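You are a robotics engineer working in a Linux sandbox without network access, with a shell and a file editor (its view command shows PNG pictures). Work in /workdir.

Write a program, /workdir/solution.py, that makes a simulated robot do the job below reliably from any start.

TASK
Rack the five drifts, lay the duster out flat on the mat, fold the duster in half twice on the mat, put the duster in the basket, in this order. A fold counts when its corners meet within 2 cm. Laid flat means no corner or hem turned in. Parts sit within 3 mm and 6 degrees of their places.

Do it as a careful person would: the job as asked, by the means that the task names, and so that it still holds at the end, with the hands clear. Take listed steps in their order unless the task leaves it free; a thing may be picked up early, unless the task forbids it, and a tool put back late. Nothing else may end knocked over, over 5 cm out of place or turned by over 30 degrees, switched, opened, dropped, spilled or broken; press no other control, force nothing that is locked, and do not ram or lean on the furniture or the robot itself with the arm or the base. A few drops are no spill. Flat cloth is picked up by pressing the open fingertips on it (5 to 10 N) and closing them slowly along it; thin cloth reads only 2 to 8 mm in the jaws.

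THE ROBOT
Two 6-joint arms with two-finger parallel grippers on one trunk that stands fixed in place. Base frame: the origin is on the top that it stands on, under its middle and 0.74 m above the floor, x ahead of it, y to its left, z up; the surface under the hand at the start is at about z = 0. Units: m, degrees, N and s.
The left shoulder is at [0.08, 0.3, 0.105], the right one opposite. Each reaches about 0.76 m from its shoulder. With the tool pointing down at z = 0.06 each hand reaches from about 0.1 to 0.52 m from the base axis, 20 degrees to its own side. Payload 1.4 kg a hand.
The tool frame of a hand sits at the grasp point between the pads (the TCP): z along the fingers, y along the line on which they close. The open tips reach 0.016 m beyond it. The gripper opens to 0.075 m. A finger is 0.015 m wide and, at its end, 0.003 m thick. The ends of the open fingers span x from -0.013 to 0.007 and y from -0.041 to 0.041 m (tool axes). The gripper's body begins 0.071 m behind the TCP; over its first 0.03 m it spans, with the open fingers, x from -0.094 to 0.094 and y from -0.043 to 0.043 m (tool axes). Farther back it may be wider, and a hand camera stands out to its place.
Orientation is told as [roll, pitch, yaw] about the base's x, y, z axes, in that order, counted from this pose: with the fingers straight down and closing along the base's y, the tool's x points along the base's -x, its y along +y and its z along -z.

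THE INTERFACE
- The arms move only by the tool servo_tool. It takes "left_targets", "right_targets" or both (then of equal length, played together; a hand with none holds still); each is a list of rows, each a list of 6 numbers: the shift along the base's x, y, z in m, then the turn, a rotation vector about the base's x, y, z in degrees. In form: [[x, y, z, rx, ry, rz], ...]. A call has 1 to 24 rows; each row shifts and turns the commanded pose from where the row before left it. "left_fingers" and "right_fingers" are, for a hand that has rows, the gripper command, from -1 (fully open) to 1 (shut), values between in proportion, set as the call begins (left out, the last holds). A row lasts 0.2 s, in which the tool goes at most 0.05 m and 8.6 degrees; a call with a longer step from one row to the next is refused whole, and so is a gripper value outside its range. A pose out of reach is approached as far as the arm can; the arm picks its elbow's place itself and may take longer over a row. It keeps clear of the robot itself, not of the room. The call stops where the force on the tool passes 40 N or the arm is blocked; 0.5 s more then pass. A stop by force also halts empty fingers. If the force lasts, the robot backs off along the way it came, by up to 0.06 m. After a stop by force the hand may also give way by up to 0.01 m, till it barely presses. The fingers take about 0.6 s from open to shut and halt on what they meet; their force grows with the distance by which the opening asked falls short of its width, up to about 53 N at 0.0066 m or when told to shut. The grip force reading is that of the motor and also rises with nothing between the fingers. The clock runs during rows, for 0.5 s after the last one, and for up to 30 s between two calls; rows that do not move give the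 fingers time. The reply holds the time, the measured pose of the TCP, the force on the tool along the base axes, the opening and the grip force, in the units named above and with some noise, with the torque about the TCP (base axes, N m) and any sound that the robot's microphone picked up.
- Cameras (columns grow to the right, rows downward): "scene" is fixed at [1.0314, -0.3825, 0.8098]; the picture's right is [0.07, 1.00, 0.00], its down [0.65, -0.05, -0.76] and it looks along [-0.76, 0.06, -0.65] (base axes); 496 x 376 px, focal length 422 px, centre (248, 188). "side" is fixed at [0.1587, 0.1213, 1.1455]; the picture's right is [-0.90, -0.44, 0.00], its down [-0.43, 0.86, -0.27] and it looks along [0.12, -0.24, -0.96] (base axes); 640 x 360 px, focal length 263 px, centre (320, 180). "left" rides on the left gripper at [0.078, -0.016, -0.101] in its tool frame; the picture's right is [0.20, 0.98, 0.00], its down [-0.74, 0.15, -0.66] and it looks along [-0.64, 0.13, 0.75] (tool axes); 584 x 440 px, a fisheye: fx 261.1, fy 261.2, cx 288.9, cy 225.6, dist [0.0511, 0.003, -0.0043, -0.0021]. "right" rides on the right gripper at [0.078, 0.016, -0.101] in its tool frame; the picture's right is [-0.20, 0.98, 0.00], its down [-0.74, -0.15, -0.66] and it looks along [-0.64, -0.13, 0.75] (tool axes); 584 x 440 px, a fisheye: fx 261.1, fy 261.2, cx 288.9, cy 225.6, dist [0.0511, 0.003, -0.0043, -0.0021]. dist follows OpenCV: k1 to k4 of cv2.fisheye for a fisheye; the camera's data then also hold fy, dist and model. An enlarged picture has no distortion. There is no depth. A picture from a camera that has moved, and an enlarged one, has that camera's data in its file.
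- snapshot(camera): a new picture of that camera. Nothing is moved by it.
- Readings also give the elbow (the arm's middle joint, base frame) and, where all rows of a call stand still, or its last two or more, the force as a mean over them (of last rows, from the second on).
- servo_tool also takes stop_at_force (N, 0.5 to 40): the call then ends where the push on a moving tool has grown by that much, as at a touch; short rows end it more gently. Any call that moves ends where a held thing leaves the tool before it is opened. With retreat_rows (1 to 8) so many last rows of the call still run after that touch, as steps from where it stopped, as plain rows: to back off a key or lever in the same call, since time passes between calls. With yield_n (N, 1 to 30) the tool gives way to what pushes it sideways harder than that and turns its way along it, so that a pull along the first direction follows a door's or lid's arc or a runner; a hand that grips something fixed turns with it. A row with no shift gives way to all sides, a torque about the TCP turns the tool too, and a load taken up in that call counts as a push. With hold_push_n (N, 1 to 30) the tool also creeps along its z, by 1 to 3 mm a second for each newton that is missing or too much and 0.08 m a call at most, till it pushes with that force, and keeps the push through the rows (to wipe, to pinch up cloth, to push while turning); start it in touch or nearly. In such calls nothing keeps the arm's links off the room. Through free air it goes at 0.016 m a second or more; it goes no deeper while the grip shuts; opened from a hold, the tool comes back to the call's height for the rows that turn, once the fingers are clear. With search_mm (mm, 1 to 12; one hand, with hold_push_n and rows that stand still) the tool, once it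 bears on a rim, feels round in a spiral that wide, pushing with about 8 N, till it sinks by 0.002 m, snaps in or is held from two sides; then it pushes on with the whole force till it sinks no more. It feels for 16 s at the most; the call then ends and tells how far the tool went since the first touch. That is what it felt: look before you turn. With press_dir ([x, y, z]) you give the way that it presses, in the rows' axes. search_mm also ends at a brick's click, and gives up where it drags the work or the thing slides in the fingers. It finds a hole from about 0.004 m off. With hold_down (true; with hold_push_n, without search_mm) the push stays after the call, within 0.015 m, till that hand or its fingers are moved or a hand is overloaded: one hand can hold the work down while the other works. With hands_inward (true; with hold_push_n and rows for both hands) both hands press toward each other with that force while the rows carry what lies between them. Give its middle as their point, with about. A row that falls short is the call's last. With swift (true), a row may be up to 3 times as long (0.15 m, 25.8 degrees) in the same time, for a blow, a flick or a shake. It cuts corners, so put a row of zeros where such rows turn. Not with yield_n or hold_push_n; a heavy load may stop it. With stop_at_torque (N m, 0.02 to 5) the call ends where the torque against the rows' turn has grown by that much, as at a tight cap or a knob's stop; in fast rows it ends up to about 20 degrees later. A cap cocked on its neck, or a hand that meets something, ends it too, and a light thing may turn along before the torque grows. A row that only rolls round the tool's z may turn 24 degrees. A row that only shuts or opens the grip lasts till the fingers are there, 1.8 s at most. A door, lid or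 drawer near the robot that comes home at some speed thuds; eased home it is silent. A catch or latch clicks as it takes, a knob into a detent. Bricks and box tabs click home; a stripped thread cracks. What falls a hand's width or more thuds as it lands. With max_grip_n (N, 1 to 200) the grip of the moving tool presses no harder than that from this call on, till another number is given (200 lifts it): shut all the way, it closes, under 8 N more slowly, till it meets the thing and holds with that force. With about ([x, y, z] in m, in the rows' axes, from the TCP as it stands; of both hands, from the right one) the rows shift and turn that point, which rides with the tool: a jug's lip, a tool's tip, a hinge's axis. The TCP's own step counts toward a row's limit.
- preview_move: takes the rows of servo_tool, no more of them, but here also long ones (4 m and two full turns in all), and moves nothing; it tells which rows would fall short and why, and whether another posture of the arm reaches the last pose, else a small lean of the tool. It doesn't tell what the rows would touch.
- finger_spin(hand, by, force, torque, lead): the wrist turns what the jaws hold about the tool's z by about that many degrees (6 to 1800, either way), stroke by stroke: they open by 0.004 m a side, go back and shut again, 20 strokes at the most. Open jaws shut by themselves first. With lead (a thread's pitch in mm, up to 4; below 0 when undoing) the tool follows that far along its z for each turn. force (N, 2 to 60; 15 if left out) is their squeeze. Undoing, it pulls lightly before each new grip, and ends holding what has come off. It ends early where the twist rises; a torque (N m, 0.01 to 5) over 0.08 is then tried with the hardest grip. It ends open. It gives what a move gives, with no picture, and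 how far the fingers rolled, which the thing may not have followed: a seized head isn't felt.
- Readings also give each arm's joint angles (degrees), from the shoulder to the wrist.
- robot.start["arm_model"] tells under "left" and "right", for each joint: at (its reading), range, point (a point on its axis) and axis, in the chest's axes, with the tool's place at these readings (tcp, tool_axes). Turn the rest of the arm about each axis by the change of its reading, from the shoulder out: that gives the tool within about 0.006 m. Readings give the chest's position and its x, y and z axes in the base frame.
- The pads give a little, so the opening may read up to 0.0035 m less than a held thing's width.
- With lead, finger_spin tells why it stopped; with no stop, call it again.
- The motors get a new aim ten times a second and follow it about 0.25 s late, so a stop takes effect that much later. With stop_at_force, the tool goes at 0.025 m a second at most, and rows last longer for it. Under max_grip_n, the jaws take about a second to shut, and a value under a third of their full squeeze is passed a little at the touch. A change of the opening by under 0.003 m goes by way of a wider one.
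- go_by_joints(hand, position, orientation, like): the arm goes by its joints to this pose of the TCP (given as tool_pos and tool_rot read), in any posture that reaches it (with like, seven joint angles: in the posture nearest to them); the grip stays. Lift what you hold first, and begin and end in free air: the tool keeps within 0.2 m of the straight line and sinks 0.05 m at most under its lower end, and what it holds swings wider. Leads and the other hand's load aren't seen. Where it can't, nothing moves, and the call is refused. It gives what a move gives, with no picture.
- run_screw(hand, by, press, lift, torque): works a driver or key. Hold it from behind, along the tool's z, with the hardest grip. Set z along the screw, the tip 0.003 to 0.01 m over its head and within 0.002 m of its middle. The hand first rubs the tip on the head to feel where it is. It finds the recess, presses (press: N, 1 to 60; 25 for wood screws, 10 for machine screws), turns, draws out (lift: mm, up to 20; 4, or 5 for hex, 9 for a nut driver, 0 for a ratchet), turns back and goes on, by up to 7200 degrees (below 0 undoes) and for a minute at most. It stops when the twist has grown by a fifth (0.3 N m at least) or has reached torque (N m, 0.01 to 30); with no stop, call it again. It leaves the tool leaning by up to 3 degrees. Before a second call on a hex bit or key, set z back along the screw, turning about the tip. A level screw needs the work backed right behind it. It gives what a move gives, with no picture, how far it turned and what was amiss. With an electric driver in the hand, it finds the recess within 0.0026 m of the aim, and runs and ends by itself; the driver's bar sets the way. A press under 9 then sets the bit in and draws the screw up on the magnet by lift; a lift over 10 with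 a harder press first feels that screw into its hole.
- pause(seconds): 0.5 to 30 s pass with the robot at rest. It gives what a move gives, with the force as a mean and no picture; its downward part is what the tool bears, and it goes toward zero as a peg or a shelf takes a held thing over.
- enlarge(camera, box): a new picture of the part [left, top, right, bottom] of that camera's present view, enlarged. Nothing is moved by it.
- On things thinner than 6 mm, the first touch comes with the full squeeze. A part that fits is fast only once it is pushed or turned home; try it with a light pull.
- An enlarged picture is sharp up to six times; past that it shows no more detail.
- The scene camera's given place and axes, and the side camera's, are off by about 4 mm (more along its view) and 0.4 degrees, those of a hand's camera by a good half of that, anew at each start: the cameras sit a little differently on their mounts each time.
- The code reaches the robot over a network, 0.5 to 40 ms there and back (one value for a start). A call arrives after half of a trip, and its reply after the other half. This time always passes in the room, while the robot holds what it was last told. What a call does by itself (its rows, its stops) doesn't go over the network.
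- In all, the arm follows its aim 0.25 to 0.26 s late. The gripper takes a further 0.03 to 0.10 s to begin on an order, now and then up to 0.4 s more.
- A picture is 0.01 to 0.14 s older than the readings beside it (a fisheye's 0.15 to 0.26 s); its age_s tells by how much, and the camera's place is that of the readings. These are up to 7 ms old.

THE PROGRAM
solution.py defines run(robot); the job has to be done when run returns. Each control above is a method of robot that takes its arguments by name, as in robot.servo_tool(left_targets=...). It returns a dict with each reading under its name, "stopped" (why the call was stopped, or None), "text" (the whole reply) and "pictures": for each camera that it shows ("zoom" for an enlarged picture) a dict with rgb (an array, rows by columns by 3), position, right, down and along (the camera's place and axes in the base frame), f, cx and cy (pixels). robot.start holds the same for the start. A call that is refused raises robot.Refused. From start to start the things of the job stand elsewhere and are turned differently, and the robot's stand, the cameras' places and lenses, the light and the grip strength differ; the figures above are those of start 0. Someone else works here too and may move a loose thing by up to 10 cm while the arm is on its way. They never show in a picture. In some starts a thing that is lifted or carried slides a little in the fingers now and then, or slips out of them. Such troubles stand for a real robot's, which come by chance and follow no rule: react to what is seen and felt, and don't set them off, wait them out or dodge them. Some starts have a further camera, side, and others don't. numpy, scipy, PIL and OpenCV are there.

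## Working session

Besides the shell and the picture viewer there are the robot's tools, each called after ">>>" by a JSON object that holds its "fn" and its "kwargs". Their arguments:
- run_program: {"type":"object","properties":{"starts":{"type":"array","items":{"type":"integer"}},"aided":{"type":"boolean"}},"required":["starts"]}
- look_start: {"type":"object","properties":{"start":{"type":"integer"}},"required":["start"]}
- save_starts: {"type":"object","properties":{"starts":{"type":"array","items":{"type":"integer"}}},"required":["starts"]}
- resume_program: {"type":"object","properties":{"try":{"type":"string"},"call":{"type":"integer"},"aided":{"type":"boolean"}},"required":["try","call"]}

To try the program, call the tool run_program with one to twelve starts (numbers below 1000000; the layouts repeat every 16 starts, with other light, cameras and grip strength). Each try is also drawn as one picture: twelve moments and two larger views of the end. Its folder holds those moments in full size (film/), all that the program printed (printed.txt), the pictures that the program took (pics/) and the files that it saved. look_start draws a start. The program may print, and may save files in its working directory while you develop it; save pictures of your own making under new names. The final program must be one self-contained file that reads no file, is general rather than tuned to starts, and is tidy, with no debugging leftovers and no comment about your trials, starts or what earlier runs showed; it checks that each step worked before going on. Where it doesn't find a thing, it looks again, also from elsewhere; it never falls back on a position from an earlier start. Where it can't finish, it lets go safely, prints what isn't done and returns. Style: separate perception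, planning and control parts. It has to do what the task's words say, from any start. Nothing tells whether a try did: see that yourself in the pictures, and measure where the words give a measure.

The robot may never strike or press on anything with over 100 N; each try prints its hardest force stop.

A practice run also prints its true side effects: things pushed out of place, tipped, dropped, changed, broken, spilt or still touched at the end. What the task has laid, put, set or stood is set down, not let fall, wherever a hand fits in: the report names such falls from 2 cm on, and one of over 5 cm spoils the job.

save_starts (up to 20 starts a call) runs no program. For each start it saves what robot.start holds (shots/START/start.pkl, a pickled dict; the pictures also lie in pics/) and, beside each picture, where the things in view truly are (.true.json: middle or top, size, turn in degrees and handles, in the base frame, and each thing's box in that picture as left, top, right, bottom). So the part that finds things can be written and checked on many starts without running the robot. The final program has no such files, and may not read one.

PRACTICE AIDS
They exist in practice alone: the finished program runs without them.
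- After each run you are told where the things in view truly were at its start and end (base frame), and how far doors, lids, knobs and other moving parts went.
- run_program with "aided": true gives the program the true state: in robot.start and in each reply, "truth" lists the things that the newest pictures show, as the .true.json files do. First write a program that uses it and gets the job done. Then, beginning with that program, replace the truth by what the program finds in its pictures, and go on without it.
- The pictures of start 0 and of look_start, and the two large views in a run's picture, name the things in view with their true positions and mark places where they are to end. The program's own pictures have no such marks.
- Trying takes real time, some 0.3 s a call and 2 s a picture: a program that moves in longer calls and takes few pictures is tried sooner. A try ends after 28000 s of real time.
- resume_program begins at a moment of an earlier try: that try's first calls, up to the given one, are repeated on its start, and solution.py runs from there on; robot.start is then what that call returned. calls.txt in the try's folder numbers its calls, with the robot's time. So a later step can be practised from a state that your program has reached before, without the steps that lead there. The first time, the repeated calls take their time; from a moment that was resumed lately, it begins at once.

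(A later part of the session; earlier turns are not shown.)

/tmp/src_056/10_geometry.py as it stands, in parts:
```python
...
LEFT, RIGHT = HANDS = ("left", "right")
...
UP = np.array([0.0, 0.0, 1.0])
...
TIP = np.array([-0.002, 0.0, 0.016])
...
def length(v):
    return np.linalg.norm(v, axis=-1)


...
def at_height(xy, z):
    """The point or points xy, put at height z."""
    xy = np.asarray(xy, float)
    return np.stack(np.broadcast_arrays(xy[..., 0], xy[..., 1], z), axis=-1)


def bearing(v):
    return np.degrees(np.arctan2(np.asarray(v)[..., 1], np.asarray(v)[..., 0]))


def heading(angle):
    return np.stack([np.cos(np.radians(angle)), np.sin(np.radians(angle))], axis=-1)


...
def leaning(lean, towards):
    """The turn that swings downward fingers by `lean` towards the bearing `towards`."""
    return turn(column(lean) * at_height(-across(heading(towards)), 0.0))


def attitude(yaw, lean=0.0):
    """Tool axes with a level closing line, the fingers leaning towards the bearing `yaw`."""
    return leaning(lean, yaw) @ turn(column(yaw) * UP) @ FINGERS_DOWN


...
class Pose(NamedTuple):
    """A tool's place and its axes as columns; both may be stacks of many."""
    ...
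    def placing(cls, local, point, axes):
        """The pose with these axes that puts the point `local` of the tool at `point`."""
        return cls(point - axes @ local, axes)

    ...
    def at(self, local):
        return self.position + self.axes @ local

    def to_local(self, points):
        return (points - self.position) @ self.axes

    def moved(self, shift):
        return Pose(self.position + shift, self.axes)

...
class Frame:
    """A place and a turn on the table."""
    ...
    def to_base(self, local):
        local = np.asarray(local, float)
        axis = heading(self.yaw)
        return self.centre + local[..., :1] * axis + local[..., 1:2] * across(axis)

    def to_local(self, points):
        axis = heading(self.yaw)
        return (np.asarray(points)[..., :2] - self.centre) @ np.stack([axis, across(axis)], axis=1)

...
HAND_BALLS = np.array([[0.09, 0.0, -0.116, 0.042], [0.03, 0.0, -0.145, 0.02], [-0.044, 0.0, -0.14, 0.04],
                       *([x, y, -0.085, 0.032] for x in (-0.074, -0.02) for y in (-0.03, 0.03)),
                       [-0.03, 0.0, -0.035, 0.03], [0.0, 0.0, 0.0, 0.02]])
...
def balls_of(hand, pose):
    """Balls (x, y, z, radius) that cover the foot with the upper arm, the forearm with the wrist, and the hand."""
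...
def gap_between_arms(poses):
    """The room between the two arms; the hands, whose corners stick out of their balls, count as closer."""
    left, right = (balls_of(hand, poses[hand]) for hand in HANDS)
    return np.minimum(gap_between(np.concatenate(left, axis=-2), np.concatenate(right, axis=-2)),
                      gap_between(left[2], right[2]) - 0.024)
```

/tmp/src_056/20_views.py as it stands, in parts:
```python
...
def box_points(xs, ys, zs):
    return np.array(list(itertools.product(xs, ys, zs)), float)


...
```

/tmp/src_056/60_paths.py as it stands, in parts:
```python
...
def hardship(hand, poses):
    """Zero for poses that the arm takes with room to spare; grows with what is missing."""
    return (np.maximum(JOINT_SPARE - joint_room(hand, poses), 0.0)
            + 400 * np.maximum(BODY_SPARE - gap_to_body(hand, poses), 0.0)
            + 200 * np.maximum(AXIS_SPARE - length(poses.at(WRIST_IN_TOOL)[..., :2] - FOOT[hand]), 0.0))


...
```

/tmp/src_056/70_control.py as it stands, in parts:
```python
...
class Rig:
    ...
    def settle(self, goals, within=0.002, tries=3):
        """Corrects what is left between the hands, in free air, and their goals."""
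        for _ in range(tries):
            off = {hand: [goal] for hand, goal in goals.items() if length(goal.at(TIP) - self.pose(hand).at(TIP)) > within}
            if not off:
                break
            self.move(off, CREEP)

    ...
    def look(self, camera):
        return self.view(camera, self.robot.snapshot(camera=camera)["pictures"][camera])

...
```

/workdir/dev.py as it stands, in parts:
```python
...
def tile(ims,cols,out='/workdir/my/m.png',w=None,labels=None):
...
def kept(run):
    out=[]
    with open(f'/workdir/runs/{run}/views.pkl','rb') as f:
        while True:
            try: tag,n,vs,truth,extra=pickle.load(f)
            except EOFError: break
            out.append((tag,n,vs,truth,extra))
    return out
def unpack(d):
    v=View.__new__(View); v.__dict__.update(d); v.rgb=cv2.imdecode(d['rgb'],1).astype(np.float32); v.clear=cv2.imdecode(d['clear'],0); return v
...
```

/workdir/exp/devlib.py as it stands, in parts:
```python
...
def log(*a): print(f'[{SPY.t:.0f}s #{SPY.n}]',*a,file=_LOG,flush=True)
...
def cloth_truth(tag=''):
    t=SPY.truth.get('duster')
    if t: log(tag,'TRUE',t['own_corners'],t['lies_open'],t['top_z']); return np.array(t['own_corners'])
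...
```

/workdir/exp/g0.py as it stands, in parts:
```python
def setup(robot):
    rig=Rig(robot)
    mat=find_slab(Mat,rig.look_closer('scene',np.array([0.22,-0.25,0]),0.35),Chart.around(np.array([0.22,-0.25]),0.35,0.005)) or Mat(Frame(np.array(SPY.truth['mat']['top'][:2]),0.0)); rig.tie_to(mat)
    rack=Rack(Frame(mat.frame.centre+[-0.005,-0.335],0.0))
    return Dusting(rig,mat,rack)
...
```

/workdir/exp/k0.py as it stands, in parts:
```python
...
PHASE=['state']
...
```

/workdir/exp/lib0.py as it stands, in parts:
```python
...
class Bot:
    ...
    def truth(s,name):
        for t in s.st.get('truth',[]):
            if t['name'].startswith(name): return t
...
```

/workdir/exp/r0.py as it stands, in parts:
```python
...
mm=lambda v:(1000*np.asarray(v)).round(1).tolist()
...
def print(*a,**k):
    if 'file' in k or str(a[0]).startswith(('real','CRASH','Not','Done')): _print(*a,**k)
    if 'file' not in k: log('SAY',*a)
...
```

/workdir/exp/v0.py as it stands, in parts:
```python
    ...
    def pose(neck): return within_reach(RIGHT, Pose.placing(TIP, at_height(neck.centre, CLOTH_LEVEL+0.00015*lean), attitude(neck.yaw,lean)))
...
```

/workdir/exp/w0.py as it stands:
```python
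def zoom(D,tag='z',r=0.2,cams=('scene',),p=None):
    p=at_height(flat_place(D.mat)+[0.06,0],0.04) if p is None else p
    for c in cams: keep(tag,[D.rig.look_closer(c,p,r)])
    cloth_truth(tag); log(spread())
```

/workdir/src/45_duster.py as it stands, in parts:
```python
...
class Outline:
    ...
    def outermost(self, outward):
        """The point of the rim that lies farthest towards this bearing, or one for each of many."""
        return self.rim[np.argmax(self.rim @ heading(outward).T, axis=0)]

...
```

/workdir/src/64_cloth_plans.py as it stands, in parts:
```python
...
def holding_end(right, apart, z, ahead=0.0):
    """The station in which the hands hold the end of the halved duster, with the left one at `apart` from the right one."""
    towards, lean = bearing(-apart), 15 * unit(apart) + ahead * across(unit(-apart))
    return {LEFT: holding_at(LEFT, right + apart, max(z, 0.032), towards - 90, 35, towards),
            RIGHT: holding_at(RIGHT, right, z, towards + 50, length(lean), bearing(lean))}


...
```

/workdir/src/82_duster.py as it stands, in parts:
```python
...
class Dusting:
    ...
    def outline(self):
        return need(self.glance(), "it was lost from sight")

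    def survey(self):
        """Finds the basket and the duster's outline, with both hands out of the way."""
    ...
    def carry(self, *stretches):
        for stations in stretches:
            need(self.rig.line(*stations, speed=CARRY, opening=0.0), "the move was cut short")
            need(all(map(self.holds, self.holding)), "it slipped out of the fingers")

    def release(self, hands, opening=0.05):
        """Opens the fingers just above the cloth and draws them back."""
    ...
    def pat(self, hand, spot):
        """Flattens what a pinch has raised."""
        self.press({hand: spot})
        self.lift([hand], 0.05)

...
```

View /workdir/my/m.png

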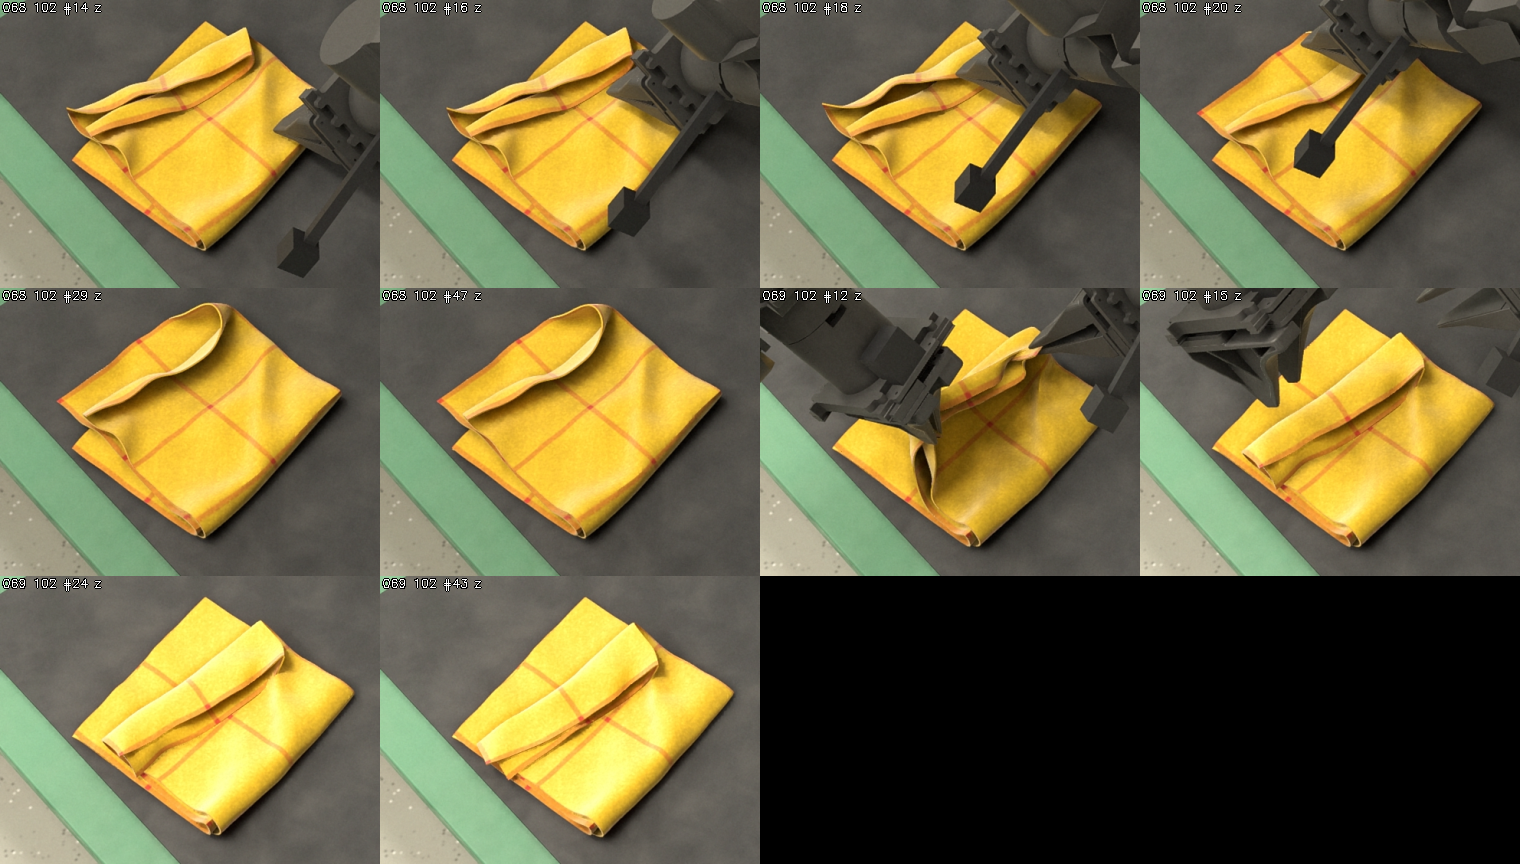

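```bash
cd /workdir; cat > exp/x4.py <<'F'
P=dict(R=(-0.023,0.017),L=(-0.031,-0.013),way=((0.125,0.12,8),(0.07,0.075,20),(0.028,0.042,28),(0.0,0.02,28)))
def db(c,m):
    yaw=bearing(m-c)-90; r,l=Frame(c,yaw).to_base(P['R']),Frame(m,yaw).to_base(P['L'])
    return [holding_end(r-way*heading(yaw),l-r,z,ahead) for way,z,ahead in P['way']]
def rel(F,tag):
    c=cloth_truth(); log(tag,(1000*at_height(F.to_local(c),c[:,2])).round().astype(int).tolist(),'M',mm(F.to_local(max(SPY.truth['duster']['corners'],key=lambda p:F.to_local(p).sum()))))
def finish(D):
    rig=D.rig; o=D.outline(); c,m=o.outermost(-20.),o.outermost(70.); F=Frame(c,bearing(m-c)-90); log('TAIL',mm(c),mm(m),F.yaw,length(m-c)); rel(F,'trailed')
    Z=lambda:zoom(D,r=0.11,p=at_height(F.to_base([-0.05,0.07]),0.02))
    s=db(c,m); D.carry(s[:-1]); rig.look(RIGHT); D.carry(s[-1:]); rig.settle(s[-1],within=0.003); Z()
    log('hands',{h:(mm(F.to_local(rig.pose(h).at(TIP))),mm(rig.pose(h).at(TIP)[2]),SPY.last[h+'_wrist_force']) for h in HANDS}); rel(F,'held')
    for h in HANDS: D.release([h],0.022)
    D.survey(); Z(); rel(F,'laid')
    D.pat(RIGHT,F.to_base([-0.032,0.025])); D.survey(); Z(); rel(F,'patted')
def main(robot):
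    D=setup(robot); D.holding=set(HANDS); PHASE[0]='fold_again'; finish(D)
F
./mk r0 g0 k0 w0 x4
```

```text
(no output)
```

>>> {"fn": "resume_program", "kwargs": {"try": "062_start102", "call": 470, "aided": true}}

```text
start 102: the program ran to its end; ended at 658 s after 46 calls; force stops 0; side effects: none; picture: runs/070_start102/film.png
truly, at the start (base frame, m): red bearing drift middle [0.347, -0.655, 0.025], turned -113.0 degrees; purple bearing drift middle [0.392, -0.455, 0.025], turned -76.0 degrees; blue bearing drift middle [0.327, -0.498, 0.025], turned 173.0 degrees; green bearing drift middle [0.408, -0.546, 0.025], turned 87.0 degrees; orange bearing drift middle [0.295, -0.696, 0.025], turned -63.0 degrees; duster middle [0.183, -0.155, 0.027], its own corners [[0.144, -0.205, 0.004], [0.087, -0.149, 0.005], [0.217, -0.168, 0.067], [0.267, -0.205, 0.004]], 19% lying open; mat top [0.22, -0.2, 0.003], turned 90.0 degrees; cloth basket top [0.261, 0.221, 0.004], turned 83.0 degrees; basket middle [0.261, 0.221, 0.02], turned 83.0 degrees; clipboard middle [-0.105, -0.62, 0.009], turned 176.0 degrees
truly, at the end (base frame, m): red bearing drift middle [0.227, -0.583, 0.033], turned -121.0 degrees; purple bearing drift middle [0.227, -0.535, 0.033], turned -101.0 degrees; blue bearing drift middle [0.227, -0.487, 0.033], turned 164.0 degrees; green bearing drift middle [0.175, -0.563, 0.033], turned 62.0 degrees; orange bearing drift middle [0.175, -0.507, 0.033], turned -43.0 degrees; duster middle [0.309, -0.26, 0.009], its own corners [[0.396, -0.305, 0.014], [0.392, -0.303, 0.006], [0.416, -0.285, 0.011], [0.4, -0.302, 0.004]], 26% lying open; mat top [0.22, -0.2, 0.003], turned 90.0 degrees; cloth basket top [0.261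, 0.221, 0.004], turned 83.0 degrees; basket middle [0.261, 0.221, 0.02], turned 83.0 degrees
real 61 cpu 4
```

>>> {"fn": "resume_program", "kwargs": {"try": "053_start102", "call": 471, "aided": true}}

```text
start 102: the program ran to its end; ended at 654 s after 44 calls; force stops 0; side effects: none; picture: runs/071_start102/film.png
truly, at the start (base frame, m): red bearing drift middle [0.347, -0.655, 0.025], turned -113.0 degrees; purple bearing drift middle [0.392, -0.455, 0.025], turned -76.0 degrees; blue bearing drift middle [0.327, -0.498, 0.025], turned 173.0 degrees; green bearing drift middle [0.408, -0.546, 0.025], turned 87.0 degrees; orange bearing drift middle [0.295, -0.696, 0.025], turned -63.0 degrees; duster middle [0.183, -0.155, 0.027], its own corners [[0.144, -0.205, 0.004], [0.087, -0.149, 0.005], [0.217, -0.168, 0.067], [0.267, -0.205, 0.004]], 19% lying open; mat top [0.22, -0.2, 0.003], turned 90.0 degrees; cloth basket top [0.261, 0.221, 0.004], turned 83.0 degrees; basket middle [0.261, 0.221, 0.02], turned 83.0 degrees; clipboard middle [-0.105, -0.62, 0.009], turned 176.0 degrees
truly, at the end (base frame, m): red bearing drift middle [0.227, -0.583, 0.033], turned -121.0 degrees; purple bearing drift middle [0.227, -0.535, 0.033], turned -101.0 degrees; blue bearing drift middle [0.227, -0.487, 0.033], turned 164.0 degrees; green bearing drift middle [0.175, -0.563, 0.033], turned 62.0 degrees; orange bearing drift middle [0.175, -0.507, 0.033], turned -43.0 degrees; duster middle [0.323, -0.261, 0.009], its own corners [[0.42, -0.301, 0.01], [0.396, -0.298, 0.008], [0.43, -0.289, 0.009], [0.416, -0.302, 0.004]], 26% lying open; mat top [0.22, -0.2, 0.003], turned 90.0 degrees; cloth basket top [0.261, 0.221,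 0.004], turned 83.0 degrees; basket middle [0.261, 0.221, 0.02], turned 83.0 degrees
real 61 cpu 5
```

```bash
cd /workdir && ./shown 2 3 480
```

```text
070_start102
[609s #7] TAIL [413.8, -299.3] [346.3, -161.3] 26.064664078285773 0.15362372863591095
[609s #7] trailed [[-167, 33, 167], [-168, 37, 151], [1, 8, 10], [-14, 4, 4]] M [0.2, 159.4]
[619s #14] 01:16 02:33 03:33 12:20 13:21 23:23 open 0.25
[619s #14] hands {'left': ([-31.9, 142.6], 28.1, [-0.2, 2.4, 0.0]), 'right': ([-25.3, 17.8], 18.3, [-3.2, 1.7, 0.6])}
[619s #14] held [[-18, 7, 37], [-12, 13, 23], [6, 12, 14], [-14, 4, 4]] M [-0.7, 159.8]
[631s #26] 01:18 02:34 03:32 12:32 13:18 23:24 open 0.26
[631s #26] laid [[-18, 2, 36], [-23, 4, 19], [7, 11, 14], [-14, 4, 4]] M [-0.7, 159.8]
[656s #46] 01:9 02:28 03:11 12:30 13:8 23:24 open 0.26
[656s #46] patted [[-19, 3, 14], [-21, 6, 6], [8, 12, 11], [-14, 4, 4]] M [-0.7, 159.8]
071_start102
[608s #7] TAIL [431.9, -297.7] [359.9, -164.2] 28.339132035895886 0.15167811312117513
[608s #7] trailed [[-183, 48, 161], [-184, 56, 140], [1, 7, 8], [-16, 5, 4]] M [-0.5, 159.0]
[618s #14] 01:23 02:34 03:33 12:22 13:21 23:20 open 0.26
[618s #14] hands {'left': ([-31.6, 141.7], 28.3, [-2.0, 3.2, -1.1]), 'right': ([-22.0, 16.5], 19.9, [-2.9, 1.6, -1.0])}
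[618s #14] held [[-20, 11, 36], [-15, 21, 16], [2, 9, 11], [-16, 4, 4]] M [-1.4, 159.4]
[630s #26] 01:29 02:27 03:31 12:26 13:16 23:20 open 0.26
[630s #26] laid [[-12, 9, 34], [-22, 18, 8], [2, 9, 11], [-16, 4, 4]] M [-1.4, 159.4]
[653s #44] 01:24 02:16 03:7 12:35 13:21 23:20 open 0.26
[653s #44] patted [[-12, 3, 10], [-32, 17, 8], [2, 9, 9], [-16, 4, 4]] M [-1.4, 159.4]
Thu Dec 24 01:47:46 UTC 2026
```

View /workdir/my/m.png

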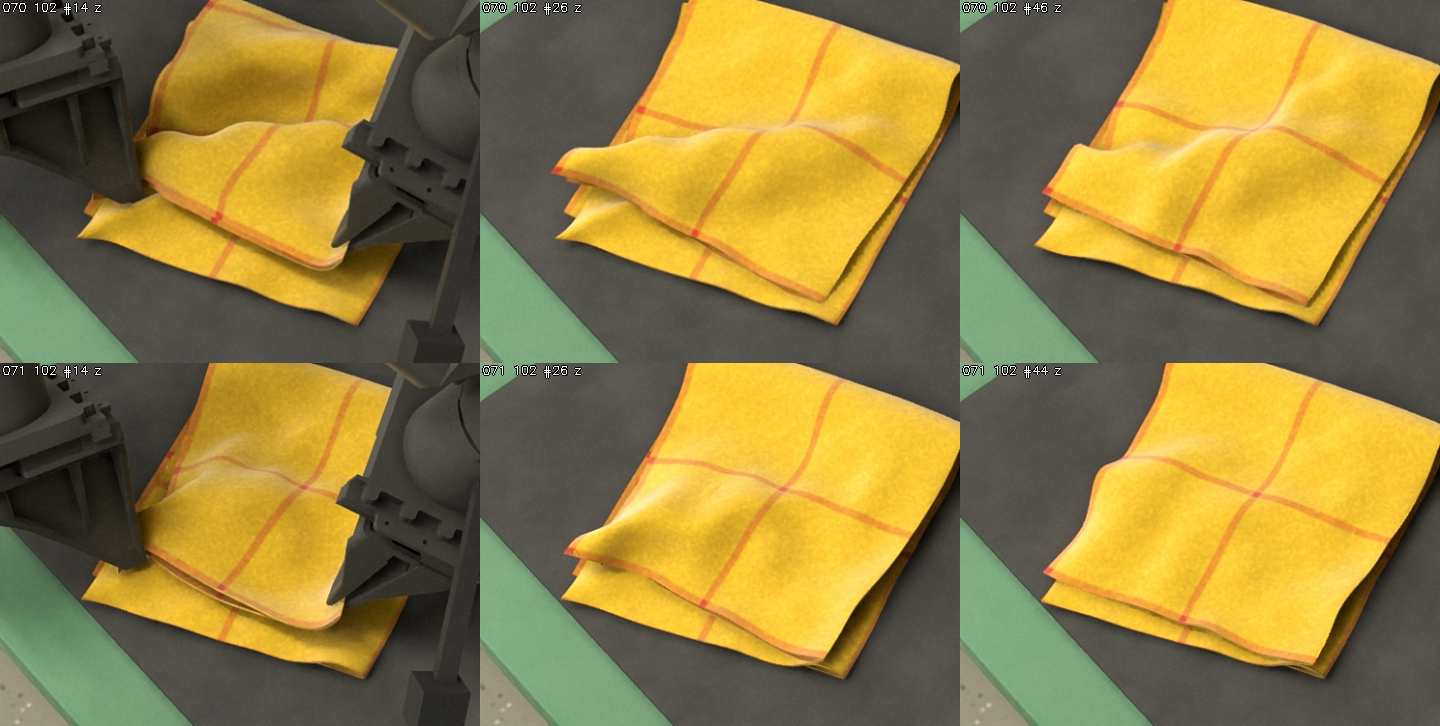

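```bash
cd /workdir; python3 - <<F
from dev import *
for y in (-0.23,-0.265):
  print(y,[(yl,ll,round(float(hardship(LEFT,Pose.placing(TIP,np.array([0.265,y,0.005]),attitude(yl,ll)))),1)) for yl in (-90,-80) for ll in (28,32,36,40)])
  for lr in (0,-10,-20,-28):
    R=Pose.placing(TIP,np.array([0.395,y,0.005]),attitude(0,lr))
    lean,to,yaw=box_points(range(35,71,5),range(-100,-39,10),(-110,-100,-90,-80)).T
    L=Pose.placing(TIP,np.array([0.268,y,0.03]),leaning(lean,to)@attitude(yaw,0*yaw))
    low=(balls_of(LEFT,L)[2][...,:-2,2]-HAND_BALLS[:-2,3]).min(-1)
    ok=(hardship(LEFT,L)==0)&(low>0.0)
    g=gap_between_arms({LEFT:L,RIGHT:R})
    print('  R',lr,hardship(RIGHT,R).round(1),hardship(RIGHT,R.moved(0.14*UP)).round(1),[(lean[i],to[i],yaw[i],round(1000*g[i]),round(1000*low[i])) for i in np.argsort(-g+~ok)[:3]])
F
```

```text
-0.23 [(-90, 28, 0.0), (-90, 32, 0.0), (-90, 36, 0.0), (-90, 40, 0.0), (-80, 28, 0.0), (-80, 32, 0.0), (-80, 36, 0.0), (-80, 40, 0.0)]
  R 0 0.0 9.1 [(np.float64(65.0), np.float64(-50.0), np.float64(-110.0), 10, 2), (np.float64(65.0), np.float64(-40.0), np.float64(-100.0), 8, 2), (np.float64(60.0), np.float64(-40.0), np.float64(-110.0), 7, 27)]
  R -10 0.0 31.3 [(np.float64(65.0), np.float64(-50.0), np.float64(-110.0), 23, 2), (np.float64(60.0), np.float64(-50.0), np.float64(-100.0), 23, 3), (np.float64(60.0), np.float64(-50.0), np.float64(-110.0), 22, 14)]
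  R -20 4.4 56.5 [(np.float64(60.0), np.float64(-60.0), np.float64(-110.0), 32, 3), (np.float64(55.0), np.float64(-70.0), np.float64(-110.0), 27, 6), (np.float64(55.0), np.float64(-60.0), np.float64(-100.0), 26, 6)]
  R -28 17.2 52.2 [(np.float64(55.0), np.float64(-70.0), np.float64(-110.0), 18, 6), (np.float64(60.0), np.float64(-60.0), np.float64(-110.0), 17, 3), (np.float64(50.0), np.float64(-80.0), np.float64(-110.0), 15, 12)]
-0.265 [(-90, 28, 26.2), (-90, 32, 4.5), (-90, 36, 0.0), (-90, 40, 0.0), (-80, 28, 26.2), (-80, 32, 0.0), (-80, 36, 0.0), (-80, 40, 0.0)]
  R 0 0.0 8.5 [(np.float64(65.0), np.float64(-50.0), np.float64(-110.0), 1, 2), (np.float64(60.0), np.float64(-50.0), np.float64(-110.0), 0, 14), (np.float64(60.0), np.float64(-50.0), np.float64(-100.0), 0, 3)]
  R -10 0.0 30.9 [(np.float64(60.0), np.float64(-60.0), np.float64(-110.0), 16, 3), (np.float64(55.0), np.float64(-60.0), np.float64(-110.0), 11, 15), (np.float64(50.0), np.float64(-50.0), np.float64(-100.0), 7, 28)]
  R -20 3.7 59.3 [(np.float64(55.0), np.float64(-70.0), np.float64(-110.0), 18, 6), (np.float64(60.0), np.float64(-60.0), np.float64(-110.0), 13, 3), (np.float64(50.0), np.float64(-70.0), np.float64(-110.0), 12, 19)]
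  R -28 16.0 54.7 [(np.float64(50.0), np.float64(-90.0), np.float64(-110.0), 8, 7), (np.float64(50.0), np.float64(-80.0), np.float64(-100.0), 2, 7), (np.float64(50.0), np.float64(-80.0), np.float64(-110.0), 2, 12)]
```

```bash
cd /workdir && sed -n 455,472p runs/062_start102/calls.txt | cut -c1-260; grep -n "^TIP\|^WRIST_IN" src/10_geometry.py; grep -h "GATHER" runs/05[3-9]_*/log.txt runs/06*/log.txt | grep -v TRUE | cut -c1-200; python3 - <<F
from dev import *
I=[];L=[]
for r in ('053_start102','061_start102','062_start102','055_start111'):
    for tag,n,vs,tr,ex in kept(r):
        if tag=='tip': I.append(unpack(vs[0]).rgb); L.append(f'{r} {n}')
tile(I[:12],4,w=380,labels=L[:12])
F
```

```text
455 587.6 s enlarge
456 589.3 s servo_tool
457 591.1 s servo_tool
458 591.1 s snapshot
459 591.2 s enlarge
460 592.7 s servo_tool
461 596.5 s servo_tool
462 597.8 s servo_tool
463 599.6 s servo_tool
464 599.6 s enlarge
465 604.2 s servo_tool
466 608.6 s servo_tool
467 608.7 s enlarge
468 608.8 s enlarge
469 608.8 s snapshot
470 608.9 s snapshot
471 613.4 s servo_tool
472 613.5 s snapshot
32:WRIST_IN_TOOL = np.array([-0.044, 0.0, -0.1663])
36:TIP = np.array([-0.002, 0.0, 0.016])
[599s #23] GATHER [406.6, -128.3] [405.5, -121.9]
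[680s #53] GATHER [254.4, -220.3] [254.3, -218.6]
[902s #672] GATHER [384.9, -124.2] [383.7, -124.5]
[975s #724] GATHER [257.2, -213.1] [248.2, -216.8]
[851s #591] GATHER [368.7, -126.0] [364.4, -125.8]
[927s #646] GATHER [228.0, -188.7] [228.3, -189.8]
[617s #41] GATHER 2 [403.7, -131.2] [[18.8, 2.0, 4.0], [6.7, 4.1, 3.0]]
[623s #43] GATHER 0 [406.2, -122.7] [[5.5, 5.9, 4.8], [-0.9, 6.6, -1.2]]
[600s #23] GATHER 0 [407.7, -119.7] [[15.3, 2.6, 18.2], [10.4, 1.9, 3.2]]
```

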